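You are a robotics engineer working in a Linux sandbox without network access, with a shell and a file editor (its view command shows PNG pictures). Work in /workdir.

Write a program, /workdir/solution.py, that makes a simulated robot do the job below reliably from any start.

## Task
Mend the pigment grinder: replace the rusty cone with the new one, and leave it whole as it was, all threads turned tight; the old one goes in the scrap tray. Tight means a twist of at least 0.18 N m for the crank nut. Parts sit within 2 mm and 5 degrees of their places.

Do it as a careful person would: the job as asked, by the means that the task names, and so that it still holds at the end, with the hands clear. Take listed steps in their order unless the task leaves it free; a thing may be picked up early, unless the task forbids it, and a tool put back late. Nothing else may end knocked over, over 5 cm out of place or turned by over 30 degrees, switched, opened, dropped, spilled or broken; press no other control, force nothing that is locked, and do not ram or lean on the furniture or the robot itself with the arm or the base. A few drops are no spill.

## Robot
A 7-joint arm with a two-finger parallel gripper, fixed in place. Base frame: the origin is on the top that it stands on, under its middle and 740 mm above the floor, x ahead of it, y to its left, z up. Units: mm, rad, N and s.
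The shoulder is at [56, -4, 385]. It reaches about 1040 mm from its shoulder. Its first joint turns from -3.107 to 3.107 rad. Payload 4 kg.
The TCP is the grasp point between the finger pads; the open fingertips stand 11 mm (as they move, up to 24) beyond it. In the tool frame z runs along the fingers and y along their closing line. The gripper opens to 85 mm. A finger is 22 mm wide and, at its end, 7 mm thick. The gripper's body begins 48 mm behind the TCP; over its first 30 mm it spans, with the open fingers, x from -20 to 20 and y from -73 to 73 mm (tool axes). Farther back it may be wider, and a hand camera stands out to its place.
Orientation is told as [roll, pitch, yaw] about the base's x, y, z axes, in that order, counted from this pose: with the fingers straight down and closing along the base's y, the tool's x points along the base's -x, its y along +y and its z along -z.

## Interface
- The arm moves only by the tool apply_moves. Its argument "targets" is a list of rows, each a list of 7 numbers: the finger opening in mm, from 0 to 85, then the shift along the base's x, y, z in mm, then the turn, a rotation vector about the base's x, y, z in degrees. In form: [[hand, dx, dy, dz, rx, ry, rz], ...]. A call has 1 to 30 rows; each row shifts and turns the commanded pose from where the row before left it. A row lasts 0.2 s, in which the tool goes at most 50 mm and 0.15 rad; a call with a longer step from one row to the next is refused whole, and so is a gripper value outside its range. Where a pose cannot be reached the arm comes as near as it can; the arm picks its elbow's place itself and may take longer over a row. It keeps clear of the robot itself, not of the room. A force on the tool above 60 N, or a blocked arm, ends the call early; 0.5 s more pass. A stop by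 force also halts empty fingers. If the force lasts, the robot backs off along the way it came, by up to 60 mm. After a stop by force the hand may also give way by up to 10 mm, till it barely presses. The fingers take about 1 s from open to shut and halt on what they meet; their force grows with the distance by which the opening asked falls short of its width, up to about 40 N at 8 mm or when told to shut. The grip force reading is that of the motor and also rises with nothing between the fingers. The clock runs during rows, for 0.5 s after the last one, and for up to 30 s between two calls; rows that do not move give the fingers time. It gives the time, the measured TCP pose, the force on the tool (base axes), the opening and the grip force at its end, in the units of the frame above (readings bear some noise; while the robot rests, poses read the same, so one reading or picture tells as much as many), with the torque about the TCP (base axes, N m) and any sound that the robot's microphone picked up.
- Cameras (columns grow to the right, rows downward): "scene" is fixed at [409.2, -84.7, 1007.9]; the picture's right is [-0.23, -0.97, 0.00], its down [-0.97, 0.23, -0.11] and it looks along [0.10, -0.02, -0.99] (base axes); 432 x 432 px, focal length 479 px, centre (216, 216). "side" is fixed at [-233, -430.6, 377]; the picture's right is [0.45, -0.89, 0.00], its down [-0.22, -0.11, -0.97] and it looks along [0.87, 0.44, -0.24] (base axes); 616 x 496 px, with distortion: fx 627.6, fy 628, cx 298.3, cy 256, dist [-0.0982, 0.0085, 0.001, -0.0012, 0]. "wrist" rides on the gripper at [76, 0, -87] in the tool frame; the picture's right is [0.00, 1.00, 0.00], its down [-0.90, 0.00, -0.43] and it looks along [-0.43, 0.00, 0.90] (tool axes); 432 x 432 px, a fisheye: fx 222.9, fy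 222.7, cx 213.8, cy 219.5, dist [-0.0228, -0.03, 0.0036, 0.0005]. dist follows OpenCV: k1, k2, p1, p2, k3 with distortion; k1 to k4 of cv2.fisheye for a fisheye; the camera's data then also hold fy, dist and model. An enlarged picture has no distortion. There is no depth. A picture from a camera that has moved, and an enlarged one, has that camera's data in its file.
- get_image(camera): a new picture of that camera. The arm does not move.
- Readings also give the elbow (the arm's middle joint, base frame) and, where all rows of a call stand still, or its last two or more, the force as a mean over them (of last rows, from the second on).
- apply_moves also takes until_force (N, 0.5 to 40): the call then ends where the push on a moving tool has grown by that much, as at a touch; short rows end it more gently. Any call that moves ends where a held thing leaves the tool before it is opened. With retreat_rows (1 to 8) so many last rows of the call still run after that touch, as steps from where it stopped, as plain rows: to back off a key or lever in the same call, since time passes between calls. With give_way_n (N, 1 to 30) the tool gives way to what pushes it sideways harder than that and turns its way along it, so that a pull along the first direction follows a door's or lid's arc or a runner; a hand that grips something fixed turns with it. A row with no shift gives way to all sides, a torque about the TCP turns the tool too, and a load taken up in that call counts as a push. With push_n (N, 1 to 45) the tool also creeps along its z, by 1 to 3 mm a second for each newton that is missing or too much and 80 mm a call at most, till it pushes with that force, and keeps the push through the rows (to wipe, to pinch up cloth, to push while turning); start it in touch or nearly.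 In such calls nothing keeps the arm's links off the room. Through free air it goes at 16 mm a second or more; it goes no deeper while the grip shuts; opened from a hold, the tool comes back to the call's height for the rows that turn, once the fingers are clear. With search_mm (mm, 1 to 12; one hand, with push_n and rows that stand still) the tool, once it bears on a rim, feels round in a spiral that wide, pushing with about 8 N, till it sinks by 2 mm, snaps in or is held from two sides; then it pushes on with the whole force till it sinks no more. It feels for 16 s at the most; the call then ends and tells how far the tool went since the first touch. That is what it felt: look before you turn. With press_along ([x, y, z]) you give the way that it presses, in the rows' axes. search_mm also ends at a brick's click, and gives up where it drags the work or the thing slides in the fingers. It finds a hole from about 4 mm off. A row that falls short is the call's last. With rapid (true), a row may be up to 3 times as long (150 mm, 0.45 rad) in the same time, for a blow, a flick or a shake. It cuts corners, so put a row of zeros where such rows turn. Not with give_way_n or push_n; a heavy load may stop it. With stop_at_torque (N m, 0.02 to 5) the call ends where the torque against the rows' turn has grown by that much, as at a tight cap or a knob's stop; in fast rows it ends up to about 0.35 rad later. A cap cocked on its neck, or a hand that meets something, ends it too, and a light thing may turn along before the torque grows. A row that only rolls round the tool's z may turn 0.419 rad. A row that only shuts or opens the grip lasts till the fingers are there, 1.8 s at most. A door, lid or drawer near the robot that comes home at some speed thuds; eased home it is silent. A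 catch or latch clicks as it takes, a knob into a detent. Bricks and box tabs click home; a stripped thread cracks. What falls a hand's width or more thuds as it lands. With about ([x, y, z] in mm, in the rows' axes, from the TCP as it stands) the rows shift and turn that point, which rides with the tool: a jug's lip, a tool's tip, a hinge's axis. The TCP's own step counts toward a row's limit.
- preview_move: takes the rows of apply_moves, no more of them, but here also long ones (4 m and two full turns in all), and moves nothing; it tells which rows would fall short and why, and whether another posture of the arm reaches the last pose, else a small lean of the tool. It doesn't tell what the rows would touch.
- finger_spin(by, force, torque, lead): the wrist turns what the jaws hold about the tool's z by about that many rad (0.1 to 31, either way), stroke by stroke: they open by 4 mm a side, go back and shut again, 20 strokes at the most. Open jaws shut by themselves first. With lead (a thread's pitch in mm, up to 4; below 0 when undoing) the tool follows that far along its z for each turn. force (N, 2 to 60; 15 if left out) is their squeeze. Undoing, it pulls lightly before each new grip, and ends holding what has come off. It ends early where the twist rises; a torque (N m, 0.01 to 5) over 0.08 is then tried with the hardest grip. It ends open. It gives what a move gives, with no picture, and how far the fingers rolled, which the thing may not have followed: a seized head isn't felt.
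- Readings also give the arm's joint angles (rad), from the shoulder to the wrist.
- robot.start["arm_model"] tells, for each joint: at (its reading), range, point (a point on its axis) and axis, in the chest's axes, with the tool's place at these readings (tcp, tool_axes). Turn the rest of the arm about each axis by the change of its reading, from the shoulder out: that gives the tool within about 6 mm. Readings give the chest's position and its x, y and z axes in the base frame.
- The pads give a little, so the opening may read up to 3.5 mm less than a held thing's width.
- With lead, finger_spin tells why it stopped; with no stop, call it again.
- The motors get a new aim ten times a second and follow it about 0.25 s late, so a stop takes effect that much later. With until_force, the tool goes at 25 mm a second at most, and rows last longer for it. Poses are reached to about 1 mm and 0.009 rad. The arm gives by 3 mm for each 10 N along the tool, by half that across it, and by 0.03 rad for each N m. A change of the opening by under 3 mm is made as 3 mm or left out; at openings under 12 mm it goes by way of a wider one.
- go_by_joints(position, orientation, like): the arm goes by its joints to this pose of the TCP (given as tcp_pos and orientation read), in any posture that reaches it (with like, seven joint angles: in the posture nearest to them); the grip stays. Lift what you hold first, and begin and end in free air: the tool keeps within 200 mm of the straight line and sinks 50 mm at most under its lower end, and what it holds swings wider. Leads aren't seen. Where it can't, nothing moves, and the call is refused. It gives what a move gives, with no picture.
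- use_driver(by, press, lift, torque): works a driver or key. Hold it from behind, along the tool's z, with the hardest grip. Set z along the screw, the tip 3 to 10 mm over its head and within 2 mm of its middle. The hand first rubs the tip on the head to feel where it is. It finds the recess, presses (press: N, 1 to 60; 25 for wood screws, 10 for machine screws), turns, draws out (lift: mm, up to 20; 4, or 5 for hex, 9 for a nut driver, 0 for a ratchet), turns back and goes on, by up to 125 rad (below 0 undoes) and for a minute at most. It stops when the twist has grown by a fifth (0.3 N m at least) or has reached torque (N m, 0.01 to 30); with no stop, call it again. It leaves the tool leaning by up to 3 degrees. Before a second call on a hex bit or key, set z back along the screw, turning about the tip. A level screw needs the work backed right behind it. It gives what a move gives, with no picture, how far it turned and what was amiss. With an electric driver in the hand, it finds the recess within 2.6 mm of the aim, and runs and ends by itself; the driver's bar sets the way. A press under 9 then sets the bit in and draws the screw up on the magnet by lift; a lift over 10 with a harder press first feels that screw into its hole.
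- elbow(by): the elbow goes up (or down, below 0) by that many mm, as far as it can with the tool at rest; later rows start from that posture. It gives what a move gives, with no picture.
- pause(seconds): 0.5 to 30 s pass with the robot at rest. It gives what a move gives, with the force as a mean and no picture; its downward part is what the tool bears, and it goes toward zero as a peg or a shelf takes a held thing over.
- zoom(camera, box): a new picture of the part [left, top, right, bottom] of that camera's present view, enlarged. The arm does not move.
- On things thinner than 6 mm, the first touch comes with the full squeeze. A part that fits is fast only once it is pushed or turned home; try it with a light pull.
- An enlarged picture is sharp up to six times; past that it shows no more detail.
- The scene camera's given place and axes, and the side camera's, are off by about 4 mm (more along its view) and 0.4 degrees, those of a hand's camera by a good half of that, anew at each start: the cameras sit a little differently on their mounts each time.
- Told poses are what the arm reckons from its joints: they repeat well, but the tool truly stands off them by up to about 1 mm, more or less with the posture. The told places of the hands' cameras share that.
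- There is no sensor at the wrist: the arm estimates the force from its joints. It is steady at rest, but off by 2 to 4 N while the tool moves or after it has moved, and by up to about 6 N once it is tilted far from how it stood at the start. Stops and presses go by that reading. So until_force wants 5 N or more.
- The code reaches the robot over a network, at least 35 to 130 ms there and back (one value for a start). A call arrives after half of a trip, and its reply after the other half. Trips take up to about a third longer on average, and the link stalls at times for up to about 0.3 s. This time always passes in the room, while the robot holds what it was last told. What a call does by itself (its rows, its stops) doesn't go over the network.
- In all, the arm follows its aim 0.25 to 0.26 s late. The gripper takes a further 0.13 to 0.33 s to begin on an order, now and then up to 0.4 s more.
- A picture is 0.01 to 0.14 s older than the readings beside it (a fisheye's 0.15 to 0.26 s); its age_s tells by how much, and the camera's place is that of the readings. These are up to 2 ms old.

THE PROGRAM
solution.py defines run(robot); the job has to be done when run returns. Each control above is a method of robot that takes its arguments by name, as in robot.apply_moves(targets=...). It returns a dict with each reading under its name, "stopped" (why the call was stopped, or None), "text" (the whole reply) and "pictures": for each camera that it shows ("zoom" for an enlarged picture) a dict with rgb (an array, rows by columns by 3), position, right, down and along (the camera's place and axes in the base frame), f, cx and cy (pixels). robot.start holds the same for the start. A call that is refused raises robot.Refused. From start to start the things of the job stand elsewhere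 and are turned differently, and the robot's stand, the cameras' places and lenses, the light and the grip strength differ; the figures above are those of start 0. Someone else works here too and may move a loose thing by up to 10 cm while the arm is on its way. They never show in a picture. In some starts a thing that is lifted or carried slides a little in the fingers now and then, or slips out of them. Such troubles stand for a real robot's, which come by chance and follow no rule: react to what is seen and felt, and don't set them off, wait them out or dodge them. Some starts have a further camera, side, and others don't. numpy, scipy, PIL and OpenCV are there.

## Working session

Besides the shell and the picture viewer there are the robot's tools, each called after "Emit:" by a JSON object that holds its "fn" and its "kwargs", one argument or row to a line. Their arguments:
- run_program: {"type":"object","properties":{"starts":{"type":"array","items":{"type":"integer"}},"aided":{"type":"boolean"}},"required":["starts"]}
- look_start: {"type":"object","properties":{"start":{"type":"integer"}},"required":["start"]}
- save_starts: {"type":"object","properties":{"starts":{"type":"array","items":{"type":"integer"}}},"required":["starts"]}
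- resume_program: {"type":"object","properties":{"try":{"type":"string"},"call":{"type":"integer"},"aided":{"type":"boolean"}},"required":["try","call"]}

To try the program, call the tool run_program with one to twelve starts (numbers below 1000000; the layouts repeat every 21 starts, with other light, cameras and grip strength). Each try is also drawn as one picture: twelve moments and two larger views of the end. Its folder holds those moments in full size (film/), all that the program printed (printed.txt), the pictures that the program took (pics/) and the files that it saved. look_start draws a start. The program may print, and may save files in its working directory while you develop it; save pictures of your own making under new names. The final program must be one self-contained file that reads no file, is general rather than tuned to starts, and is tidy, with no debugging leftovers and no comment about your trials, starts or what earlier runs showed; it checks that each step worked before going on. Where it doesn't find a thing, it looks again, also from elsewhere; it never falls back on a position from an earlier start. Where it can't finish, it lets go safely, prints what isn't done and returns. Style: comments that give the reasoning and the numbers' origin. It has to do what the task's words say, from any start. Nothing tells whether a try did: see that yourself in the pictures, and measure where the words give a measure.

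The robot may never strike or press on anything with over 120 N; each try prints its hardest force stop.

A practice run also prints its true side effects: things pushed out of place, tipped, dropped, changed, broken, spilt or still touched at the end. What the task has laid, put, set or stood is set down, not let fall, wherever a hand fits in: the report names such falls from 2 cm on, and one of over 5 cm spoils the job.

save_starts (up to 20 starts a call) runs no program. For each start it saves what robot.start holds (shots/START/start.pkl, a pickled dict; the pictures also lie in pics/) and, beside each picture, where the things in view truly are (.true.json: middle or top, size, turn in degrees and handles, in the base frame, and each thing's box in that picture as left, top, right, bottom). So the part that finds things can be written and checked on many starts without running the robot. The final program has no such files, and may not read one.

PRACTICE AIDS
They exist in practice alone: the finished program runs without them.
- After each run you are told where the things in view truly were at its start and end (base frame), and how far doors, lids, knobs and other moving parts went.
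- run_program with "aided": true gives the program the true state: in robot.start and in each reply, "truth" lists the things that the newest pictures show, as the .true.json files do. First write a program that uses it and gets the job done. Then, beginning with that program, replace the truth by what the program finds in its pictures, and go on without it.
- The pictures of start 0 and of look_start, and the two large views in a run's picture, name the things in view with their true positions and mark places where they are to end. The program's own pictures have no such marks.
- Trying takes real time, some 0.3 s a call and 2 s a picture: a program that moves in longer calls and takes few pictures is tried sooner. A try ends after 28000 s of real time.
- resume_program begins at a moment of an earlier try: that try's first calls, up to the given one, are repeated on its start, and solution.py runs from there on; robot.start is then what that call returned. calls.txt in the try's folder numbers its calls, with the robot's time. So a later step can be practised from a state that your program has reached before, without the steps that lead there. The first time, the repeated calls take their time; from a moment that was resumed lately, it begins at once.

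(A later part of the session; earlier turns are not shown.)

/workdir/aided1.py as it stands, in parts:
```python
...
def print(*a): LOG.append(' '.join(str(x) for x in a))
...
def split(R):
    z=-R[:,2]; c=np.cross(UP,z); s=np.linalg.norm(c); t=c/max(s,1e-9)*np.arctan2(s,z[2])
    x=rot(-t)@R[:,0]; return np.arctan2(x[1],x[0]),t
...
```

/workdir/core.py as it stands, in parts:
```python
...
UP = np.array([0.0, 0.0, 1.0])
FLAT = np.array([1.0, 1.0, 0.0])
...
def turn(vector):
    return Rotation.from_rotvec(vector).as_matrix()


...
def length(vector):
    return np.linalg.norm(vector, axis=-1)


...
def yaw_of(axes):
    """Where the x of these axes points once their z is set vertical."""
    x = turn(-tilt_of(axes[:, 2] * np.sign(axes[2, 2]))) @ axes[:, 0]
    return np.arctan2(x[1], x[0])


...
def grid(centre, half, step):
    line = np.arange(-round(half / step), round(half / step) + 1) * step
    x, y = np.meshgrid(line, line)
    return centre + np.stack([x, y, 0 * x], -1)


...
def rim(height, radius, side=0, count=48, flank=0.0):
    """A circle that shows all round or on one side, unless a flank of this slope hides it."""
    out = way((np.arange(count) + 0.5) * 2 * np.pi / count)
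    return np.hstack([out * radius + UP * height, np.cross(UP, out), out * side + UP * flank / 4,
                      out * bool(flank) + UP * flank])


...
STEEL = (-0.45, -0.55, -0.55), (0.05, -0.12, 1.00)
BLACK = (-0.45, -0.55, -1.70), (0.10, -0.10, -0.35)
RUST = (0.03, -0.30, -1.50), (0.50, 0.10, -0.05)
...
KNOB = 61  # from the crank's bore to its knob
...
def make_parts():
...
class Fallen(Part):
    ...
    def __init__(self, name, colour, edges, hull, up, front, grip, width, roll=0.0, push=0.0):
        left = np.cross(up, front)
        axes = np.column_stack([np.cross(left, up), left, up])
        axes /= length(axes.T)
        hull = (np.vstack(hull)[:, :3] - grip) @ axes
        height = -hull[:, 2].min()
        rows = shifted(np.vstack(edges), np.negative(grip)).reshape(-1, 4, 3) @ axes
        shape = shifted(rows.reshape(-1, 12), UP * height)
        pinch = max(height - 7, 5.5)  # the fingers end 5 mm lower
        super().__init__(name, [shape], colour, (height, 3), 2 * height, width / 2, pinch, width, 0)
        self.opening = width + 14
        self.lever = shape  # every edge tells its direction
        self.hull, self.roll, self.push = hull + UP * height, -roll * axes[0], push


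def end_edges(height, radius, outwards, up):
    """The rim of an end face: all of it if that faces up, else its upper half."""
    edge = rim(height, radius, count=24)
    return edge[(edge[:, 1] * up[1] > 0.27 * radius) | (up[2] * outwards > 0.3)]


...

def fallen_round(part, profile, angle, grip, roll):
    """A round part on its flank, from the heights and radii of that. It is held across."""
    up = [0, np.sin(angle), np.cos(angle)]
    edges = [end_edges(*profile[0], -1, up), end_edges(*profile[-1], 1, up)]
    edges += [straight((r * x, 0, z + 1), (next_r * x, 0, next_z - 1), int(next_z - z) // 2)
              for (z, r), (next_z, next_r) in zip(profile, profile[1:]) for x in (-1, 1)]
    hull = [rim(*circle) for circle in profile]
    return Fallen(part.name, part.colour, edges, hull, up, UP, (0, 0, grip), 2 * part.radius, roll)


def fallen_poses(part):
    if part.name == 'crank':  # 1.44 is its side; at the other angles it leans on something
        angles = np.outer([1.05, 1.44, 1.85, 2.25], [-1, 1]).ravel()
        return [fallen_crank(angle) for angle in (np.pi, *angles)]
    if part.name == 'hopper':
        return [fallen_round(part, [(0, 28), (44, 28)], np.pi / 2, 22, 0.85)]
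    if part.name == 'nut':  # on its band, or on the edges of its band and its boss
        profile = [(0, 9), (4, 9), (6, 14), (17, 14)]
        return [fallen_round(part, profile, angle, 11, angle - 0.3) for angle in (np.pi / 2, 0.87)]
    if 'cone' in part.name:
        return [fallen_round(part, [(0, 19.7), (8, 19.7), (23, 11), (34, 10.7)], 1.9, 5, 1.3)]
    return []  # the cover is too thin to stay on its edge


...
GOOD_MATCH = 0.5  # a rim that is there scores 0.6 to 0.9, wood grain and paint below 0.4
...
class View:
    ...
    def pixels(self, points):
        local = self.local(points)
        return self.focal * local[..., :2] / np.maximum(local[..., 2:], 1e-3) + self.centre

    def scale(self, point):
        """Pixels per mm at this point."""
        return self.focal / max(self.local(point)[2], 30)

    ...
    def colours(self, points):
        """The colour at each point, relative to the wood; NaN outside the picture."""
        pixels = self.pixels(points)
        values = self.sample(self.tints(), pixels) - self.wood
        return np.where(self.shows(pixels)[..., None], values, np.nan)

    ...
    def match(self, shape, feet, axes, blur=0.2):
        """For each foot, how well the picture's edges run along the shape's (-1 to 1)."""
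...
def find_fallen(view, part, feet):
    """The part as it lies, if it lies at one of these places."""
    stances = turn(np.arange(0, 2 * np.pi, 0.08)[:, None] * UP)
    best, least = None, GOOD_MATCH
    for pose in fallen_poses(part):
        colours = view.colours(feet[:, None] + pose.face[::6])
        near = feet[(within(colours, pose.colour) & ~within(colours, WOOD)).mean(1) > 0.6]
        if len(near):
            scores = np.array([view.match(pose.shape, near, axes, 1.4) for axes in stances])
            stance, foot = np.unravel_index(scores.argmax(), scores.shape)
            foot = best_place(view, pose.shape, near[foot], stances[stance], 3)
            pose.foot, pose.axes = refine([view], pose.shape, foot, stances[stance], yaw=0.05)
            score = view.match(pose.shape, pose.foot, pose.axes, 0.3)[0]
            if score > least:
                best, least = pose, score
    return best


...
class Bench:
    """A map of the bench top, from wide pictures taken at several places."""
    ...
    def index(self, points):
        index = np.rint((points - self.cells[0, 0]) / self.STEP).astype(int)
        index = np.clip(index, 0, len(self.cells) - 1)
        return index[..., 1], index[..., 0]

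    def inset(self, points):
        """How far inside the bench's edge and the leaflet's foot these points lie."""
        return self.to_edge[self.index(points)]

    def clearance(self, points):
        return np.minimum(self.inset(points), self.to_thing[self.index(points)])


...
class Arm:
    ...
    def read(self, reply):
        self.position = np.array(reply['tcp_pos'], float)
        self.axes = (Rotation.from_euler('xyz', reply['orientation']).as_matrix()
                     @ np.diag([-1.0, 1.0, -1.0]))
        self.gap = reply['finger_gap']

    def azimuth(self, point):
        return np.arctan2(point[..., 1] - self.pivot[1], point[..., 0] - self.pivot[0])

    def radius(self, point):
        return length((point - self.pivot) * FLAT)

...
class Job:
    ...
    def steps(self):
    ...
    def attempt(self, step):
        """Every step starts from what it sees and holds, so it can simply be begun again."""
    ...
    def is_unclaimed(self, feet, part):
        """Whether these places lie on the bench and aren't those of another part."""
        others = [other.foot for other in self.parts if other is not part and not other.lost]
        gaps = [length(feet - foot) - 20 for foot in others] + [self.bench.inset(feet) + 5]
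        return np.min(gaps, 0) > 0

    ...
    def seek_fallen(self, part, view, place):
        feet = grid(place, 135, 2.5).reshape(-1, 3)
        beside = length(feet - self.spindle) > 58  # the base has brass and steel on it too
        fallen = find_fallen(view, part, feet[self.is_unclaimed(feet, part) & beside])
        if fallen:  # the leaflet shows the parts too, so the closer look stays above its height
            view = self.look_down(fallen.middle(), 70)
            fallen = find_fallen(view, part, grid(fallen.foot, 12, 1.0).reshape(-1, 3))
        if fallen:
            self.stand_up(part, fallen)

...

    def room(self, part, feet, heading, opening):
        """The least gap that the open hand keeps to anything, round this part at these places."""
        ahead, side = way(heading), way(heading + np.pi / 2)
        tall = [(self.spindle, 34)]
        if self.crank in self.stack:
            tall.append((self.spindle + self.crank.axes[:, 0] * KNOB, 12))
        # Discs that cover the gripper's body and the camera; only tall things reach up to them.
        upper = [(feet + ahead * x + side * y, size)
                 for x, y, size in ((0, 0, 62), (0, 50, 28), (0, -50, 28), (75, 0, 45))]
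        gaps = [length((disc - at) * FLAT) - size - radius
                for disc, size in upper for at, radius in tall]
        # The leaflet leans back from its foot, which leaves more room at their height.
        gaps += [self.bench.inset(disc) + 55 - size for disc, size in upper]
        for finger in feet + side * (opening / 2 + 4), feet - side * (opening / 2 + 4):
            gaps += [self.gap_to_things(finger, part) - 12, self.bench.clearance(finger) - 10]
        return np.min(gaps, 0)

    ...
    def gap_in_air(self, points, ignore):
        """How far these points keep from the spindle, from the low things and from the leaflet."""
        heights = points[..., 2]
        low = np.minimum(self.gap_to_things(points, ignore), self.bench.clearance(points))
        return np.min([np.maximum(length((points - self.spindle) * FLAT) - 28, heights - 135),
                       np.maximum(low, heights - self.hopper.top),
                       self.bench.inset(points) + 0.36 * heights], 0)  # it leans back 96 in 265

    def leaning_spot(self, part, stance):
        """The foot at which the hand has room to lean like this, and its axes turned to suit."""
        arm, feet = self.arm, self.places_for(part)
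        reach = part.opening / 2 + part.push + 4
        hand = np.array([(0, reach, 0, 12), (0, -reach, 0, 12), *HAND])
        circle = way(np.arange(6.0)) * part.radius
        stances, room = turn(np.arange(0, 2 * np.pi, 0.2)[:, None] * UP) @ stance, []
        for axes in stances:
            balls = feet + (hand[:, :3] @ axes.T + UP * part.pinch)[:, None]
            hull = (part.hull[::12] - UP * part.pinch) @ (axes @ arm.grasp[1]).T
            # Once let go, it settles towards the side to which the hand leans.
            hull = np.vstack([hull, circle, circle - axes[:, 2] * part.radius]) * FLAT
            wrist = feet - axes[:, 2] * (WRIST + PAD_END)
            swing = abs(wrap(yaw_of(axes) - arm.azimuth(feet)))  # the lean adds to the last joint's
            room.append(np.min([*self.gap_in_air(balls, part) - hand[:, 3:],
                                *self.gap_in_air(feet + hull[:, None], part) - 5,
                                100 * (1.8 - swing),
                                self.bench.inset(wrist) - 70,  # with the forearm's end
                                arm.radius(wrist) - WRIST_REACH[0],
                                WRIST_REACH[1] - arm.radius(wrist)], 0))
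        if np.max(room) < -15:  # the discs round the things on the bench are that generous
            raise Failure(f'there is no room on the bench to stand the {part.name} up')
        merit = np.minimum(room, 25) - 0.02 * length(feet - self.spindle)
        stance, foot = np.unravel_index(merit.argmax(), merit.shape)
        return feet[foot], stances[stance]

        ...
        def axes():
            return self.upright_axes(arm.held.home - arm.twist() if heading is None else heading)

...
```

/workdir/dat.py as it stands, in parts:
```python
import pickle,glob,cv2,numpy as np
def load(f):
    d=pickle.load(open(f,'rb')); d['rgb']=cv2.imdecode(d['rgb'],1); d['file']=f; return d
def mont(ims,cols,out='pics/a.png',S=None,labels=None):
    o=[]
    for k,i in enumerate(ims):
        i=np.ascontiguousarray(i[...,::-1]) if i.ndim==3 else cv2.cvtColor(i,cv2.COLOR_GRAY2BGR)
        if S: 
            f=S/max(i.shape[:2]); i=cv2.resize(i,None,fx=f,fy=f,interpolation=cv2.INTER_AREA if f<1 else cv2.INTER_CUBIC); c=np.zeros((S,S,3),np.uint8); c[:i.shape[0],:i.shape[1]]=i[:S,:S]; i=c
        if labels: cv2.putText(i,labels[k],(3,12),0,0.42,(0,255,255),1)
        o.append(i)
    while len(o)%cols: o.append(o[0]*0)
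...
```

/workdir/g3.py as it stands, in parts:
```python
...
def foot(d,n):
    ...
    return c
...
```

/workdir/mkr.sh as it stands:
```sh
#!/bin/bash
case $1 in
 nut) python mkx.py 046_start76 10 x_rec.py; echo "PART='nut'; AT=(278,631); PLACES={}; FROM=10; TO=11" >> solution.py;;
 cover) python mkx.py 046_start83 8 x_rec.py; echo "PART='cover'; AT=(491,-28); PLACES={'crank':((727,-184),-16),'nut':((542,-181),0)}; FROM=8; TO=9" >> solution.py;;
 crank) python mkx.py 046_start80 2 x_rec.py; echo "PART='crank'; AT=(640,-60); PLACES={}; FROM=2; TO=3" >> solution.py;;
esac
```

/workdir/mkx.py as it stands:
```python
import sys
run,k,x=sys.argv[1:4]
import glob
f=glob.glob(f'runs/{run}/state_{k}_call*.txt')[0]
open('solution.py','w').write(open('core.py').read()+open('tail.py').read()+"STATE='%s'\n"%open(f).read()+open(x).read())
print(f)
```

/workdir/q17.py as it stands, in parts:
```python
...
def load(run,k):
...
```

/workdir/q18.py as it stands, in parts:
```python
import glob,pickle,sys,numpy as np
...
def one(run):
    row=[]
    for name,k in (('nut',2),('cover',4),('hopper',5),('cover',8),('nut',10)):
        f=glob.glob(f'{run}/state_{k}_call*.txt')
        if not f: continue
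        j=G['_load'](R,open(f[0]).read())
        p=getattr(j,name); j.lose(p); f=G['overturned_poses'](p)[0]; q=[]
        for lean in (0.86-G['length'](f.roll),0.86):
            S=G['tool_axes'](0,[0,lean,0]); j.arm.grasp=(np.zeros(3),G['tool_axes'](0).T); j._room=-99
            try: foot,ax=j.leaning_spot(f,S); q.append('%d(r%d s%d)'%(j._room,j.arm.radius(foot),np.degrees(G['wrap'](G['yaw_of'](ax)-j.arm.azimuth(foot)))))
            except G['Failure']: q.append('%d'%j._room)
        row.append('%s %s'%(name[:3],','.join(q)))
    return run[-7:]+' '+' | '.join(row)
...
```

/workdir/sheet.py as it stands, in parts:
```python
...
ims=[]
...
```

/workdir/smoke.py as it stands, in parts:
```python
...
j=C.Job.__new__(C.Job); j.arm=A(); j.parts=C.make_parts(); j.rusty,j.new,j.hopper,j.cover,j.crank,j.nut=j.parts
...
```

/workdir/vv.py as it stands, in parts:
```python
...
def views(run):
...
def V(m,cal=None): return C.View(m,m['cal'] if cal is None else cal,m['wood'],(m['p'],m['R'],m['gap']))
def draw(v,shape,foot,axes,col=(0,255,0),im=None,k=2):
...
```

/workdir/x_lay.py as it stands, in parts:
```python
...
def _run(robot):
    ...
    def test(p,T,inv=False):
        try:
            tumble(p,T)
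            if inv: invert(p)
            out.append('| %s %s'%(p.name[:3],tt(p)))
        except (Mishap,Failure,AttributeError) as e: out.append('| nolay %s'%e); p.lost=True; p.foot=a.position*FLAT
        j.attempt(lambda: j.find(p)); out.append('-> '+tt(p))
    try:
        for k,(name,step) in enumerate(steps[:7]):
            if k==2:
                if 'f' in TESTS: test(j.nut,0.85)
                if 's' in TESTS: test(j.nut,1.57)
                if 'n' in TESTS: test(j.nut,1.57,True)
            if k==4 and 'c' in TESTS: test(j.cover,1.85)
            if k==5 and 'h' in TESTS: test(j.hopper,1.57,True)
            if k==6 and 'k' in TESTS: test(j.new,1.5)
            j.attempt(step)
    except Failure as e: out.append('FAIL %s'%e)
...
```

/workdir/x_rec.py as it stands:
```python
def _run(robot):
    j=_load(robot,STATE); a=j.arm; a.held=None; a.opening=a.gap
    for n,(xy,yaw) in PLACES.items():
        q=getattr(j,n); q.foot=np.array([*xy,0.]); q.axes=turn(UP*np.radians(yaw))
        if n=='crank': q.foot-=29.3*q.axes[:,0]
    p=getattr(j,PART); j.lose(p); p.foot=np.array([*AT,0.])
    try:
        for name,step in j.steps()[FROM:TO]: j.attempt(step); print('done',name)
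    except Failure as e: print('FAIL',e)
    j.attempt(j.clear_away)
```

```bash
cd /workdir && python - <<'E'
s=open('core.py').read()
def rep(old,new):
    global s
    assert s.count(old)==1,(s.count(old),old)
    s=s.replace(old,new)
rep('''def fallen_round(part, profile, angle, grip, roll):''','''def fallen_round(part, profile, angle, grip, roll, *marks):''')
rep('''    edges = [end_edges(*profile[0], -1, up), end_edges(*profile[-1], 1, up)]
''','''    edges = [end_edges(*profile[0], -1, up), end_edges(*profile[-1], 1, up), *marks]
''')
rep('''    if 'cone' in part.name:
        return [fallen_round(part, [(0, 19.7), (8, 19.7), (23, 11), (34, 10.7)], 1.9, 5, 1.3)]
''','''    if 'cone' in part.name:  # its foot faces up a little, and shows the bore
        profile = [(0, 19.2), (9, 19.7), (24, 11), (34, 10)]
        return [fallen_round(part, profile, 1.9, 5, 1.3, rim(0, 5, count=12))]
''')
rep('''    best, least = None, GOOD_MATCH
    for pose in fallen_poses(part):''','''    best, least = None, 0.42 if part.name == 'new cone' else 0.55  # bright steel mirrors the wood
    for pose in fallen_poses(part):''')
rep('''            score = view.match(pose.shape, pose.foot, pose.axes, 0.3)[0]
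            if score > least:''','''            score = view.match(pose.shape, grid(pose.foot, 0.8, 0.4), pose.axes, 0.5).max()
            if score > least:''')
rep('''        gaps = [length(feet - foot) - 20 for foot in others] + [self.bench.inset(feet) + 5]
        return np.min(gaps, 0) > 0''','''        gaps = [length(feet - foot) - 20 for foot in others]
        return np.min([*gaps, self.bench.inset(feet) + 5, self.arm.radius(feet) - 125], 0) > 0''')
open('core.py','w').write(s)
E
cat > r9.py <<'E'
# fallen search on recorded pictures: true and false finds
from vv import *
from core import *
import glob,sys
N=['rusty cone','new cone','grinder hopper','hopper cover','grinder crank','crank nut']
def one(f):
    P=make_parts(); M=pickle.load(open(f,'rb')); out=[]; k=[i for i,m in enumerate(M) if m['tag'].startswith('survey')]
    if len(k)<4: return out
    for m in M: m['png']=m['rgb']
    def VV(m): m['rgb']=cv2.imdecode(m['png'],1); return V(m)
    b=Bench([VV(M[i]) for i in k[1:4]],M[k[1]]['spindle'])
    for n,m in enumerate(M):
        close='seek_fallen' in m['tag']
        if not(close or m['tag'].startswith('find.')) or n>75: continue
        v=VV(m); feet=grid(m['point']*FLAT,*((14,1.0) if close else (135,2.5))).reshape(-1,3)
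        ok=(b.inset(feet)>-5)&(length(feet-m['spindle'])>58)&(length(feet-[60,0,0])>125)
        for t in m['truth'].values():
            if t['name'] in N and t['tilt']<20: ok&=length((feet-t['centre'])*FLAT)>(20 if 'crank'!=t['name'][-5:] else 45)
        for i in (0,1,2,4,5):
            t=m['truth'].get(N[i]); lying=t and 30<t['tilt'] and length((m['point']-t['centre'])*FLAT)<(50 if close else 120)
            if not lying and (close or n%3): continue
            p=find_fallen(v,P[i],feet[ok]) if ok.any() else None
            if p or lying: out.append('%s v%d %s %s %s'%(f.split('/')[1],n,N[i][-6:],'close' if close else 'wide',('%.2f d%d at%s'%(v.match(p.shape,grid(p.foot,.8,.4),p.axes,0.5).max(),length((p.foot-t['centre'])*FLAT) if t else -1,np.round(p.foot[:2])) if p else 'MISS'))+(' lying t%d'%t['tilt'] if lying else ' FALSE'))
    return out
from multiprocessing import Pool
for o in Pool(2).imap(one,['runs/%s/views.pkl'%r for r in sys.argv[1:]]): print('\n'.join(o),flush=True)
E
time timeout 550 python r9.py 050_start0 050_start8 050_start11 043_start12 043_start4 044_start3
```

```text
050_start0 v23 nk nut wide 0.69 d0 at[ 652. -102.] lying t42
050_start0 v40 nk nut close 0.71 d0 at[ 652. -102.] lying t42
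050_start0 v49 nk nut wide 0.66 d2 at[ 500. -124.] lying t90
050_start0 v54 y cone wide 0.57 d-1 at[459. -69.] FALSE
050_start0 v64 nk nut close MISS lying t90
050_start0 v69 y cone wide 0.61 d-1 at[380. -54.] FALSE
050_start0 v69  crank wide 0.57 d97 at[369. -42.] FALSE
050_start0 v69 nk nut wide MISS lying t90
050_start0 v70 nk nut wide MISS lying t90
050_start8 v35 nk nut wide 0.63 d3 at[ 98. 320.] lying t90
050_start8 v40  crank wide 0.73 d28 at[ 79. 552.] lying t84
050_start8 v45  crank wide 0.60 d122 at[199. 642.] FALSE
050_start8 v52 nk nut close 0.77 d3 at[ 98. 320.] lying t90
050_start8 v64 nk nut wide 0.62 d1 at[ 94. 330.] lying t180
050_start11 v31 nk nut wide 0.69 d2 at[534. 221.] lying t90
050_start11 v49 nk nut close 0.80 d2 at[534. 221.] lying t90
050_start11 v61 nk nut wide 0.56 d3 at[529. 222.] lying t180
043_start12 v24  crank wide 0.80 d31 at[129. 629.] lying t84
043_start12 v27  crank wide 0.76 d32 at[128. 628.] lying t84
043_start12 v38  crank close MISS lying t84
043_start12 v68 y cone wide MISS lying t109
043_start12 v70 y cone wide MISS lying t109
043_start4 v67 y cone wide 0.67 d12 at[474.   6.] lying t109
043_start4 v68 y cone wide 0.64 d12 at[474.   6.] lying t109
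044_start3 v27  crank wide 0.55 d140 at[633. -28.] FALSE
044_start3 v49 hopper wide 0.85 d0 at[ 559. -144.] lying t90
044_start3 v57 w cone wide 0.47 d188 at[230. 147.] FALSE
044_start3 v61 hopper close 0.89 d1 at[ 560. -144.] lying t90
real	1m40.009s
user	3m7.726s
sys	0m0.911s
```

```bash
cd /workdir && cat > r10.py <<'E'
from vv import *
from core import *
ims=[]
def crop(v,at,half):
    c=v.pixels(at); h=half*v.scale(at)
    A=np.array([[300/(2*h),0,150-c[0]*300/(2*h)],[0,300/(2*h),150-c[1]*300/(2*h)]])
    return cv2.warpAffine(v.rgb.astype(np.uint8),A,(300,300),flags=cv2.INTER_CUBIC)
for run,n,at in (('043_start12',70,(108,619)),('044_start3',57,(230,147)),('050_start8',45,(199,642)),('044_start3',27,(633,-28))):
    M=views(run); k=[i for i,m in enumerate(M) if m['tag'].startswith('survey')]; b=Bench([V(M[i]) for i in k[1:4]],M[k[1]]['spindle'])
    at=np.array([*at,5.]); print(run,b.inset(at),b.clearance(at),M[n]['spindle'],[(t['name'],t['centre']) for t in M[n]['truth'].values() if 'centre' in t and length((at-t['centre'])*FLAT)<70]); ims.append(crop(V(M[n]),at,60))
cv2.imwrite('o.png',np.hstack(ims)[...,::-1])
E
python r10.py
```

```text
043_start12 42.0 42.0 [223.23503773 481.26160723   0.        ] [('grinder crank', [131.0, 595.0, 15.0]), ('rusty cone', [98.0, 616.0, 16.0])]
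044_start3 -3.0 -3.0 [467.07954441 -44.39478261   0.        ] []
050_start8 135.0 0.0 [182.02493669 523.8350655    0.        ] []
044_start3 108.0 0.0 [466.37298481 -44.13694495   0.        ] [('watercolour tin', [570.0, -50.0, -323.0])]
```

View /workdir/o.png

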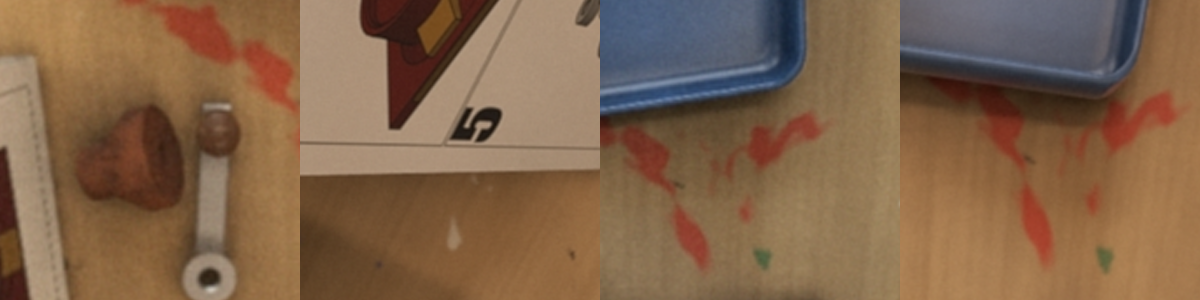

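```bash
cd /workdir && python - <<'E'
s=open('core.py').read()
def rep(old,new):
    global s
    assert s.count(old)==1,(s.count(old),old)
    s=s.replace(old,new)
rep('''        beside = length(feet - self.spindle) > 58  # the base has brass and steel on it too
        fallen = find_fallen(view, part, feet[self.is_unclaimed(feet, part) & beside])
''','''        # The grinder's base and the leaflet's foot have the parts' colours too.
        feet = feet[(abs((feet - self.spindle) @ self.base_axes).max(1) > 57)
                    & (self.bench.inset(feet) > 6) & self.is_unclaimed(feet, part)]
        fallen = len(feet) and find_fallen(view, part, feet)
''')
rep("else 0.55  # bright","else 0.58  # bright")
open('core.py','w').write(s)
s=open('q18.py').read()
s=s.replace("(('nut',2),('cover',4),('hopper',5),('cover',8),('nut',10))","(('nut',2),('cover',4),('cover',8),('nut',10))")
open('q18.py','w').write(s)
E
ls -d runs/02[12]_* | while read d; do ls $d/state_10_* >/dev/null 2>&1 && echo $d; done | tr '\n' ' '; time python q18.py $(ls -d runs/021_* runs/022_*)
```

```text
runs/021_start24 runs/021_start26 runs/021_start27 runs/021_start28 runs/021_start29 runs/021_start32 runs/021_start33 runs/021_start34 runs/021_start37 runs/021_start38 runs/021_start39 runs/021_start40 runs/022_start42 runs/022_start46 runs/022_start48 runs/022_start51 runs/022_start52 runs/022_start54 runs/022_start55 runs/022_start56 runs/022_start57 runs/022_start60 runs/022_start61 start24 nut 0(r626 s10),-1(r485 s39) | cov -15,-8(r481 s40) | cov -15,-4(r273 s82) | nut 0(r626 s10),-1(r485 s39)
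start26 nut 11(r629 s-14),10(r452 s53) | cov 10(r622 s-15),-3(r519 s63) | cov 11(r622 s-15),-3(r519 s63) | nut 11(r629 s-14),11(r452 s53)
start27 nut -2(r548 s9),0(r412 s25) | cov -7(r667 s-85),-7(r417 s25) | cov -7(r667 s-85),-7(r417 s25) | nut -2(r548 s9),0(r412 s25)
start28 nut 0(r572 s-96),1(r556 s67) | cov -7(r279 s-79),-4(r275 s96) | cov -7(r342 s46),-3(r275 s96) | nut 1(r657 s14),8(r275 s96)
start29 nut 3(r494 s25),4(r336 s39) | cov -4(r488 s27),-3(r330 s43) | cov 12(r275 s-95),27(r275 s75) | nut 13(r275 s-95),44(r275 s35)
start32 nut 6(r625 s11),6(r436 s16) | cov -3(r626 s-20),-4(r456 s-4) | cov -1(r626 s-20),-4(r456 s-4) | nut 6(r625 s11),6(r436 s16)
start33 nut 2(r276 s-69),-3(r657 s94) | cov -5(r646 s7),-8(r647 s93) | cov 8(r389 s44),6(r287 s67) | nut 6(r411 s42),11(r325 s84)
start34 nut 1(r466 s28),-3(r402 s87) | cov -3(r273 s-75),-5(r384 s0) | cov 6(r419 s43),16(r274 s54) | nut 9(r276 s-90),17(r274 s54)
start37 nut 10(r546 s11),16(r358 s48) | cov 4(r447 s33),1(r350 s-23) | cov 12(r428 s37),31(r273 s42) | nut 14(r455 s34),61(r283 s-2)
start38 nut 5(r301 s-96),12(r284 s79) | cov 19(r681 s52),4(r284 s79) | cov 19(r681 s52),4(r284 s79) | nut 5(r301 s-96),18(r280 s79)
start39 nut 3(r515 s-100),0(r459 s50) | cov -2(r644 s-25),-6(r500 s52) | cov -1(r666 s10),-6(r500 s52) | nut 3(r515 s-100),0(r459 s50)
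start40 nut -1(r373 s-97),0(r391 s88) | cov -6(r438 s30),-5(r301 s78) | cov 5(r276 s-92),6(r273 s52) | nut 9(r276 s-92),12(r276 s95)
start42 nut 4(r583 s10),2(r444 s15) | cov -6(r542 s9),-5(r466 s25) | cov -5(r542 s9),-5(r466 s25) | nut 4(r583 s10),2(r439 s15)
start43 nut -9(r643 s-18),-4(r274 s0)
start46 nut -7(r623 s16),-7(r504 s46) | cov -15,-8(r498 s46) | cov -15(r329 s46),-8(r498 s46) | nut -6(r623 s16),-4(r504 s46)
start48 nut -4(r547 s9),-1(r412 s25) | cov -15,-8(r422 s11) | cov -15,-8(r422 s11) | nut -3(r547 s9),-1(r412 s25)
start51 nut -13(r618 s4),-11(r274 s50) | cov -14(r601 s4),-11(r274 s50) | cov -7(r283 s107),1(r275 s-61) | nut -4(r287 s104),0(r313 s-72)
start52 nut -10(r404 s-37),0(r278 s7) | cov -11(r374 s-41),-8(r307 s5) | cov 0(r298 s-55),-2(r279 s-74) | nut 3(r309 s-52),0(r278 s7)
start54 nut -9(r659 s7),-9(r352 s14) | cov -13(r448 s30),-12(r356 s40) | cov 5(r401 s44),1(r302 s18) | nut 2(r412 s42),0(r302 s18)
start55 nut -10(r470 s39),-9(r428 s-28) | cov -12(r610 s7),-8(r379 s0) | cov -2(r354 s45),-3(r274 s-36) | nut 5(r405 s42),0(r334 s15)
start56 nut 12(r683 s78),8(r677 s-98) | cov 14(r679 s80),8(r677 s-98) | cov 14(r679 s80),8(r677 s-98) | nut 12(r683 s78),8(r677 s-98)
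start57 nut -15(r570 s8),-9(r444 s9) | cov -15,-8(r458 s22) | cov -15,-8(r461 s35) | nut -15(r570 s8),-9(r444 s9)
start60 nut 1(r559 s-1),0(r459 s50) | cov 0(r677 s83),-8(r459 s50) | cov -2(r677 s83),-8(r459 s50) | nut 1(r559 s-1),0(r459 s50)
start61 nut -6(r454 s30),-3(r330 s16) | cov -13(r445 s33),-8(r340 s14) | cov -2(r377 s43),-7(r323 s15) | nut 5(r394 s42),0(r324 s16)
real	3m18.742s
user	6m13.691s
sys	0m7.583s
```

```bash
cd /workdir && python - <<'E'
s=open('core.py').read()
def rep(old,new):
    global s
    assert s.count(old)==1,(s.count(old),old)
    s=s.replace(old,new)
rep('''    def room(self, part, feet, heading, opening):''','''    def gap_to_stack(self, points):
        """The same for what is as high as the spindle: the parts round it, and the crank's knob."""
        gap = length((points - self.spindle) * FLAT) - 34
        knob = length((points - self.spindle - self.crank.axes[:, 0] * KNOB) * FLAT) - 12
        return np.minimum(gap, knob) if self.crank in self.stack else gap

    def room(self, part, feet, heading, opening):''')
rep('''        tall = [(self.spindle, 34)]
        if self.crank in self.stack:
            tall.append((self.spindle + self.crank.axes[:, 0] * KNOB, 12))
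''','')
rep('''        gaps = [length((disc - at) * FLAT) - size - radius
                for disc, size in upper for at, radius in tall]
''','''        gaps = [self.gap_to_stack(disc) - size for disc, size in upper]
''')
rep('''        """How far these points keep from the spindle, from the low things and from the leaflet."""''',
'''        """How far these points keep from the low things, from the leaflet, and from the stack,
        with 14 mm to spare: a touch there would unhook its parts."""''')
rep('''        return np.min([np.maximum(length((points - self.spindle) * FLAT) - 28, heights - 135),
''','''        return np.min([np.maximum(self.gap_to_stack(points), heights - 137) - 14,
''')
rep("if np.max(room) < -15:","if np.max(room) < -20:")
open('core.py','w').write(s)
s=open('x_lay.py').read()
s=s[:s.index("    try:\n        for k,(name,step) in enumerate(steps[:7])")]+'''    try:
        j.attempt(steps[0][1])
        if abs(j.arm.azimuth(j.spindle))>1.2:
            j.attempt(steps[1][1]); test(j.nut,1.57)
        test(j.new,1.5)
    except Failure as e: out.append('FAIL %s'%e)
    print(' '.join(out))
    j.attempt(j.clear_away)
'''
open('x_lay2.py','w').write(s)
E
python smoke.py; cat core.py tail.py x_lay2.py > solution.py
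```

```text
rusty cone 54 46 [433. 414.   0.]
new cone 32 46 [433. 414.   0.]
hopper 54 80 [445. 396.   0.]
cover 54 46 [445. 396.   0.]
crank 90 46 [445. 384.   0.]
nut 57 37 [433. 414.   0.]
```

Emit:
{"fn": "run_program", "kwargs": {
  "starts": [8,11],
  "aided": true
}}

```text
start 8: the program ran to its end; ended at 696 s after 294 calls; force stops 0; side effects: none; picture: runs/051_start8/film.png
truly, at the start (base frame, mm): pigment grinder middle [182.0, 524.0, 65.0], turned 91.0 degrees; new cone middle [158.0, 236.0, 25.0], turned 81.0 degrees; grinder hopper middle [182.0, 524.0, 68.0], turned 91.0 degrees; hopper cover middle [182.0, 524.0, 95.0], turned 91.0 degrees; grinder crank middle [181.0, 553.0, 121.0], turned 91.0 degrees; crank nut middle [182.0, 524.0, 128.0], turned 91.0 degrees; scrap top [154.0, 719.0, 4.0], turned 94.0 degrees; etching paper middle [-270.0, 310.0, 110.0], its own corners [[-195.0, 405.0, 110.0], [-345.0, 405.0, 110.0], [-345.0, 215.0, 110.0], [-195.0, 215.0, 110.0]], 100% lying open; grinder leaflet middle [-32.0, 460.0, 133.0], turned 90.0 degrees; etching paper middle [-460.0, 310.0, 110.0], its own corners [[-385.0, 405.0, 110.0], [-535.0, 405.0, 110.0], [-535.0, 215.0, 110.0], [-385.0, 215.0, 110.0]], 100% lying open
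truly, at the end (base frame, mm): pigment grinder middle [182.0, 524.0, 65.0], turned 91.0 degrees; new cone middle [310.0, 426.0, 16.0], turned -110.0 degrees; grinder hopper middle [182.0, 524.0, 68.0], turned 91.0 degrees; hopper cover middle [182.0, 523.0, 95.0], turned 91.0 degrees; grinder crank middle [181.0, 553.0, 120.0], turned 91.0 degrees; crank nut middle [86.0, 341.0, 9.0], turned -98.0 degrees; scrap top [154.0, 719.0, 4.0], turned 94.0 degrees; scrap tray middle [154.0, 719.0, 13.0], turned 94.0 degrees; grinder leaflet middle [-35.0, 461.0, 133.0], turned 89.0 degrees
| nut t90 -> t0 | new t109 FAIL the new cone is nowhere to be seen in a way that it can be taken
mishaps: ['rinder leaflet (-32.00 460.00 133.00) 90.0', 'the nut had fallen over'] False

start 11: the program ran to its end; ended at 218 s after 114 calls; force stops 0; side effects: none; picture: runs/051_start11/film.png
truly, at the start (base frame, mm): pigment grinder middle [334.0, 230.0, 65.0], turned -7.0 degrees; new cone middle [186.0, 140.0, 25.0], turned 49.0 degrees; grinder hopper middle [334.0, 230.0, 68.0], turned -7.0 degrees; hopper cover middle [334.0, 230.0, 95.0], turned -7.0 degrees; grinder crank middle [363.0, 226.0, 121.0], turned -7.0 degrees; crank nut middle [334.0, 230.0, 128.0], turned -7.0 degrees; scrap top [547.0, 465.0, 4.0], turned 34.0 degrees; grinder leaflet middle [227.0, 412.0, 133.0], turned 44.0 degrees; etching paper middle [-42.0, 481.0, 110.0], its own corners [[78.0, 495.0, 110.0], [-28.0, 601.0, 110.0], [-163.0, 467.0, 110.0], [-57.0, 361.0, 110.0]], 100% lying open; scrap tray middle [547.0, 465.0, 13.0], turned 34.0 degrees; spares board middle [186.0, 140.0, 9.0], turned 49.0 degrees
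truly, at the end (base frame, mm): pigment grinder middle [334.0, 230.0, 65.0], turned -7.0 degrees; new cone middle [509.0, 217.0, 17.0], turned -81.0 degrees; grinder hopper middle [334.0, 230.0, 68.0], turned -7.0 degrees; hopper cover middle [334.0, 230.0, 95.0], turned -7.0 degrees; grinder crank middle [363.0, 226.0, 121.0], turned -7.0 degrees; crank nut middle [334.0, 230.0, 128.0], turned -7.0 degrees; scrap top [547.0, 465.0, 4.0], turned 34.0 degrees; grinder leaflet middle [227.0, 412.0, 133.0], turned 44.0 degrees; scrap tray middle [547.0, 465.0, 13.0], turned 34.0 degrees; letter r block middle [270.0, 13.0, 12.0], turned 31.0 degrees; spares board middle [186.0, 140.0, 9.0], turned 49.0 degrees
truly, parts that move: white flat box right side turns from 90 (shut) to 0 (open) degrees: 0 at the start, 0 to 0 on the way, 0 at the end; white flat box right back ear turns from 90 (shut) to 0 (open) degrees: 0 at the start, 0 to 0 on the way, 0 at the end; white flat box right front ear turns from 90 (shut) to 0 (open) degrees: -0 at the start, -0 to -0 on the way, -0 at the end; white flat box right lid wing turns from 90 (shut) to 0 (open) degrees: 0 at the start, 0 to 0 on the way, 0 at the end; watercolour tin lid turns from 0 (shut) to 112 (open) degrees: 112 at the start, 112 to 112 on the way, 112 at the end
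| new t109 -> t0
mishaps: ['the new cone had fallen over'] False
```

```bash
cd /workdir; grep -n -E "LAID|!!|> |fallen  v[0-9]+ 0|measure|faces|leaning_spot|reach" runs/051_start8/log.txt | cut -c1-200 | sed -n 5,75p; cat > r11.py <<'E'
from vv import *
from core import *
import sys
ims=[]
def crop(v,at,half,im):
    c=v.pixels(at)*4+1.5; h=half*v.scale(at)*4
    A=np.array([[320/(2*h),0,160-c[0]*320/(2*h)],[0,320/(2*h),160-c[1]*320/(2*h)]])
    return cv2.warpAffine(im,A,(320,320),flags=cv2.INTER_CUBIC)
M=views('051_start8'); k=[i for i,m in enumerate(M) if m['tag'].startswith('survey')]; b=Bench([V(M[i]) for i in k[1:4]],M[k[1]]['spindle'])
P=make_parts(); at=np.array([310,426,16.]); print(b.inset(at))
for n,m in enumerate(M):
    if m['truth'].get('new cone',{}).get('tilt',0)>100 and length((m['point']-at)*FLAT)<100 and len(ims)<4:
        v=V(m); pose=fallen_poses(P[1])[0]; best=(-1,)
        for yaw in np.arange(0,6.28,0.06):
            ax=turn(UP*yaw); feet=grid(at*FLAT-11.3*ax[:,0],2,1).reshape(-1,3); sc=v.match(pose.shape,feet,ax,0.5)
            if sc.max()>best[0]: best=(sc.max(),feet[sc.argmax()],ax)
        print(n,m['tag'],best[:2],b.inset(best[1]),np.round(np.median(v.colours(best[1]+pose.face),0),2))
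        ims.append(crop(v,at,40,draw(v,pose.shape,*best[1:],k=4)))
cv2.imwrite('o.png',np.hstack(ims)[...,::-1])
E
python r11.py
```

```text
9:   52 > park nut q None
10:   52  > unscrew q None
35:  199 > grip_leaning nut q (-0.40 0.36 1.24 -0.18)
36:  199  leaning_spot ([104.1 415.8 0.0] R(27.5,30.0,y137.5)) 53.55
44:  229 > roll_over nut q (-0.82 0.44 1.03 0.53)
45:  229  leaning_spot ([80.1 337.8 0.0] R(-30.0,39.1,y37.6)) -48.98
50:  253 LAID {'name': 'crank nut', 'centre': [79.0, 336.0, 14.0], 'size': [28.0, 28.0, 17.0], 'yaw': 127.0, 'tilt': 90, 'foot_top_z': [-6.0, 33.0]}
51:  253 > find nut q None
52:  274  measure Part nut v24 0.26 [82.5 338.2 4.4] R(0.0,0.0,y0.0) err[3.5 2.2 -1.1] ttilt 90 tyaw 127.0
53:  274  measure Over nut v24 0.23 [76.9 338.2 3.4] R(0.0,0.0,y-0.0) err[-2.1 2.2 -2.1] ttilt 90 tyaw 127.0
54:  274  fallen  v23 0.59 ([83.8 334.3 0.0] R(0.0,0.0,y36.2) [-0.0 -1.3 -0.0] 6.97) ((79.00 336.00 14.00) 90)
55:  283  fallen  v26 0.73 ([82.0 337.0 0.0] R(0.0,0.0,y37.4) [-0.0 -1.3 -0.0] 6.97) ((79.00 336.00 14.00) 90)
56:  283  > stand_up nut nut q None
57:  283   > take_fallen nut q None
59:  296    !! MOVED grinder leaflet (-32.00 460.00 133.00) 90.00 -> (-35.00 461.00 133.00) 89.00 0
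62:  299   > grip_leaning nut q (-0.42 0.35 0.56 -1.20)
63:  299    leaning_spot ([308.1 637.8 0.0] R(-6.6,-22.6,y-16.2)) -84.97
71:  336   > roll_over nut q (-0.46 0.40 1.58 -1.59)
72:  336    leaning_spot ([80.1 337.8 0.0] R(-29.8,39.2,y37.9)) -48.76
77:  358   !! Mishap the nut had fallen over
78:  358 > find nut q (-0.86 0.37 0.93 -1.20)
79:  375  measure Part nut v28 0.73 [86.5 341.6 0.3] R(0.0,0.0,y-0.0) err[0.5 0.6 0.3] ttilt 0 tyaw -98.0
80:  375  measure Over nut v28 0.26 [86.6 341.6 0.5] R(0.0,0.0,y0.0) err[0.6 0.6 0.5] ttilt 0 tyaw -98.0
89:  391 > grip_leaning new cone q (-0.81 0.62 0.57 -0.70)
90:  391  leaning_spot ([152.1 409.8 0.0] R(33.3,15.3,y114.6)) 37.25
98:  419 > roll_over new cone q (-1.05 0.61 1.11 0.08)
99:  419  leaning_spot ([308.1 439.8 0.0] R(-47.2,-14.0,y107.0)) 46.41
100:  430  .c222 11  (302.90 450.50 291.20) F (-0.70 -2.70 -1.00) tz 0.47 gap 20.30 out of reach, approached as far as the arm can: row 1 (row 1: joint 6 at its end (1 is at the shoulder); short
105:  446  !! MOVED new cone (312.00 423.00 21.00) -173.00 -> (310.00 426.00 16.00) -110.00 109
108:  454 LAID {'name': 'new cone', 'centre': [310.0, 426.0, 16.0], 'size': [40.0, 40.0, 34.0], 'yaw': -110.0, 'tilt': 109, 'foot_top_z': [-13.0, 44.0]}
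109:  454 > find new cone q None
110:  468  measure Part new cone v36 0.00 [313.2 409.1 -6.4] R(-27.4,4.0,y0.5) err[3.2 -16.9 -5.4] ttilt 109 tyaw -110.0
112:  487  measure Part new cone v39 0.00 [314.2 424.4 -7.3] R(0.0,0.0,y0.3) err[4.2 -1.6 -6.3] ttilt 109 tyaw -110.0
127:  685  fallen  v54 0.44 ([120.0 684.9 0.0] R(0.0,0.0,y3.8) [-0.0 -1.3 -0.0] 12.90) ((310.00 426.00 16.00) 109)
136:  696  !! Failure the new cone is nowhere to be seen in a way that it can be taken
137:  696 > clear_away q None
24.0
34 note.tumble (np.float64(0.41615111168929503), array([314.70476098, 415.24573416,   0.        ])) 22.847319317591726 [-0.14 -0.28  0.24]
35 find.<lambda> (np.float64(0.4322266582346414), array([314.70476098, 414.24573416,   0.        ])) 24.186773244895647 [-0.09 -0.2  -0.09]
36 close_views.seek_standing (np.float64(0.5472166257612999), array([314.86629106, 415.38200615,   0.        ])) 22.847319317591726 [-0.18 -0.31  0.22]
37 close_views.seek_standing (np.float64(0.4705258763668884), array([313.86629106, 415.38200615,   0.        ])) 22.847319317591726 [-0.02 -0.05 -0.4 ]
```

View /workdir/o.png

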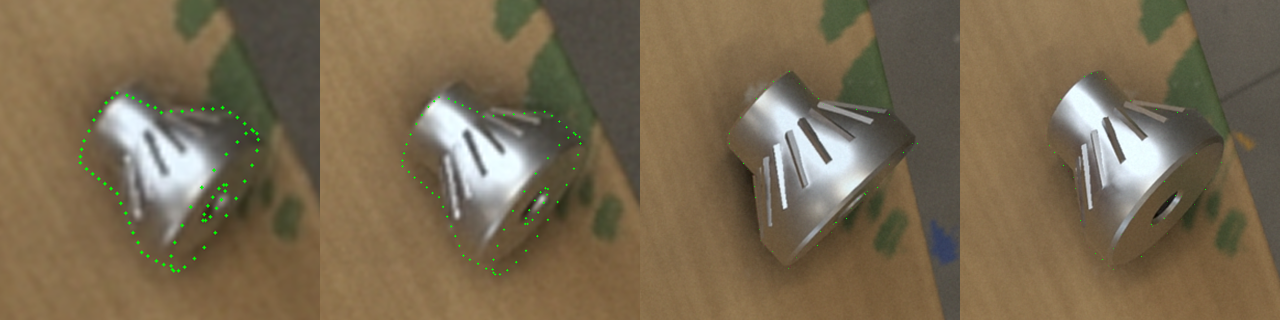

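```bash
cd /workdir && python - <<'E'
s=open('core.py').read()
def rep(old,new):
    global s
    assert s.count(old)==1,(s.count(old),old)
    s=s.replace(old,new)
rep('''        return [fallen_round(part, profile, 1.9, 5, 1.3, rim(0, 5, count=12))]
''','''        pose = fallen_round(part, profile, 1.9, 5, 1.3, rim(0, 5, count=12))
        if part.colour is STEEL:  # its outline mirrors the wood, but its flank glints
            pose.colour, pose.face, pose.least = GLINT, pose.face + (8, 0, 0), 0.33
        return [pose]
''')
rep('''BLACK = (''','''GLINT = (-0.35, -0.55, 0.20), (-0.05, -0.20, 1.20)
BLACK = (''')
rep('''        self.lever = shape  # every edge tells its direction
''','''        self.lever = shape  # every edge tells its direction
        self.least = 0.58  # the match it needs; paint beside a straight edge comes near that
''')
rep('''    best, least = None, 0.42 if part.name == 'new cone' else 0.58  # bright steel mirrors the wood
''','''    best, most = None, 0
''')
rep('''            if score > least:
                best, least = pose, score''','''            if score > max(most, pose.least):
                best, most = pose, score''')
open('core.py','w').write(s)
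E
cat > r12.py <<'E'
from vv import *
from core import *
P=make_parts()
for run in ('050_start0','050_start11','051_start8','051_start11'):
    M=views(run); k=[i for i,m in enumerate(M) if m['tag'].startswith('survey')]; b=Bench([V(M[i]) for i in k[1:4]],M[k[1]]['spindle'])
    for n,m in enumerate(M):
        t=m['truth'].get('new cone',{}); close='seek_fallen' in m['tag']
        if t.get('tilt',0)>100 and (close or m['tag'].startswith('find.')):
            feet=grid(m['point']*FLAT,*((14,1.0) if close else (135,2.5))).reshape(-1,3)
            feet=feet[(b.inset(feet)>6)&(length(feet-m['spindle'])>65)&(length(feet-[60,0,0])>125)]
            v=V(m); p=len(feet) and find_fallen(v,P[1],feet); near=abs((m['point']-t['centre'])*FLAT).max()<(20 if close else 120)
            if p or near: print(run,n,'close' if close else 'wide',near,p and ('%.2f'%v.match(p.shape,grid(p.foot,.8,.4),p.axes,0.5).max(),np.round(p.foot+11.3*p.axes[:,0]-t['centre'])[:2],np.round(np.degrees(yaw_of(p.axes)))))
E
python r12.py
```

```text
050_start0 223 wide True ('0.45', array([ 1., -1.]), np.float64(-5.0))
050_start0 224 wide False ('0.46', array([1., 5.]), np.float64(-1.0))
050_start0 232 wide False ('0.37', array([245., 357.]), np.float64(-91.0))
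050_start0 236 close True ('0.41', array([ 1., -0.]), np.float64(-3.0))
050_start0 237 wide True ('0.35', array([ 2., -5.]), np.float64(-123.0))
050_start0 238 wide False ('0.42', array([1., 6.]), np.float64(-4.0))
050_start0 246 wide False ('0.41', array([252., 356.]), np.float64(-89.0))
050_start11 132 wide True ('0.49', array([ 1., -2.]), np.float64(2.0))
050_start11 135 wide False ('0.39', array([ 22., 283.]), np.float64(-38.0))
050_start11 147 close True ('0.59', array([ 0., -1.]), np.float64(4.0))
050_start11 148 wide True ('0.42', array([-5., -4.]), np.float64(-113.0))
050_start11 151 wide False ('0.41', array([ 21., 282.]), np.float64(-45.0))
050_start11 157 wide False ('0.34', array([  12., -253.]), np.float64(-67.0))
050_start11 163 close True ('0.61', array([-0., -2.]), np.float64(5.0))
051_start8 35 wide True ('0.37', array([ 5., -0.]), np.float64(-6.0))
051_start8 38 wide True ('0.35', array([7., 2.]), np.float64(-3.0))
051_start8 51 wide True ('0.34', array([3., 1.]), np.float64(-8.0))
051_start11 19 wide True ('0.54', array([-0., -0.]), np.float64(91.0))
051_start11 20 close True ('0.54', array([-0., -1.]), np.float64(93.0))
```

```bash
cd /workdir && python - <<'E'
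s=open('core.py').read()
def rep(old,new):
    global s
    assert s.count(old)==1,(s.count(old),old)
    s=s.replace(old,new)
rep('''                                100 * (1.8 - swing),
''','''                                100 * (1.8 - swing),
                                self.bench.inset(feet) - 40,  # it has to be taken up again
''')
open('core.py','w').write(s)
E
sed -n '146,156p' runs/045_start80/calls.txt | cut -c1-200; ./mkr.sh crank; tail -c 200 solution.py
```

```text
146 241.2 s zoom
147 242.4 s apply_moves
148 243.6 s apply_moves
149 244.4 s apply_moves
150 246.0 s apply_moves
151 246.0 s zoom
152 248.5 s apply_moves
153 248.6 s zoom
154 250.9 s apply_moves
155 251.0 s zoom
156 252.2 s apply_moves
runs/046_start80/state_2_call106.txt
      for name,step in j.steps()[FROM:TO]: j.attempt(step); print('done',name)
    except Failure as e: print('FAIL',e)
    j.attempt(j.clear_away)
PART='crank'; AT=(640,-60); PLACES={}; FROM=2; TO=3
```

```bash
cd /workdir && python sheet.py 045_start80 120 156 215; sed -n '124,146p' runs/045_start80/calls.txt | cut -c1-60 | tr '\n' ';'
```

```text
10
124 205.8 s zoom;125 206.8 s apply_moves;126 208.0 s apply_moves;127 208.1 s zoom;128 209.5 s apply_moves;129 209.5 s zoom;130 213.1 s apply_moves;131 214.5 s apply_moves;132 214.5 s zoom;133 221.0 s apply_moves;134 221.1 s zoom;135 228.3 s apply_moves;136 230.1 s apply_moves;137 230.1 s zoom;138 231.5 s apply_moves;139 231.6 s zoom;140 234.6 s apply_moves;141 236.2 s apply_moves;142 236.3 s zoom;143 238.7 s apply_moves;144 238.8 s zoom;145 241.2 s apply_moves;146 241.2 s zoom;
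```

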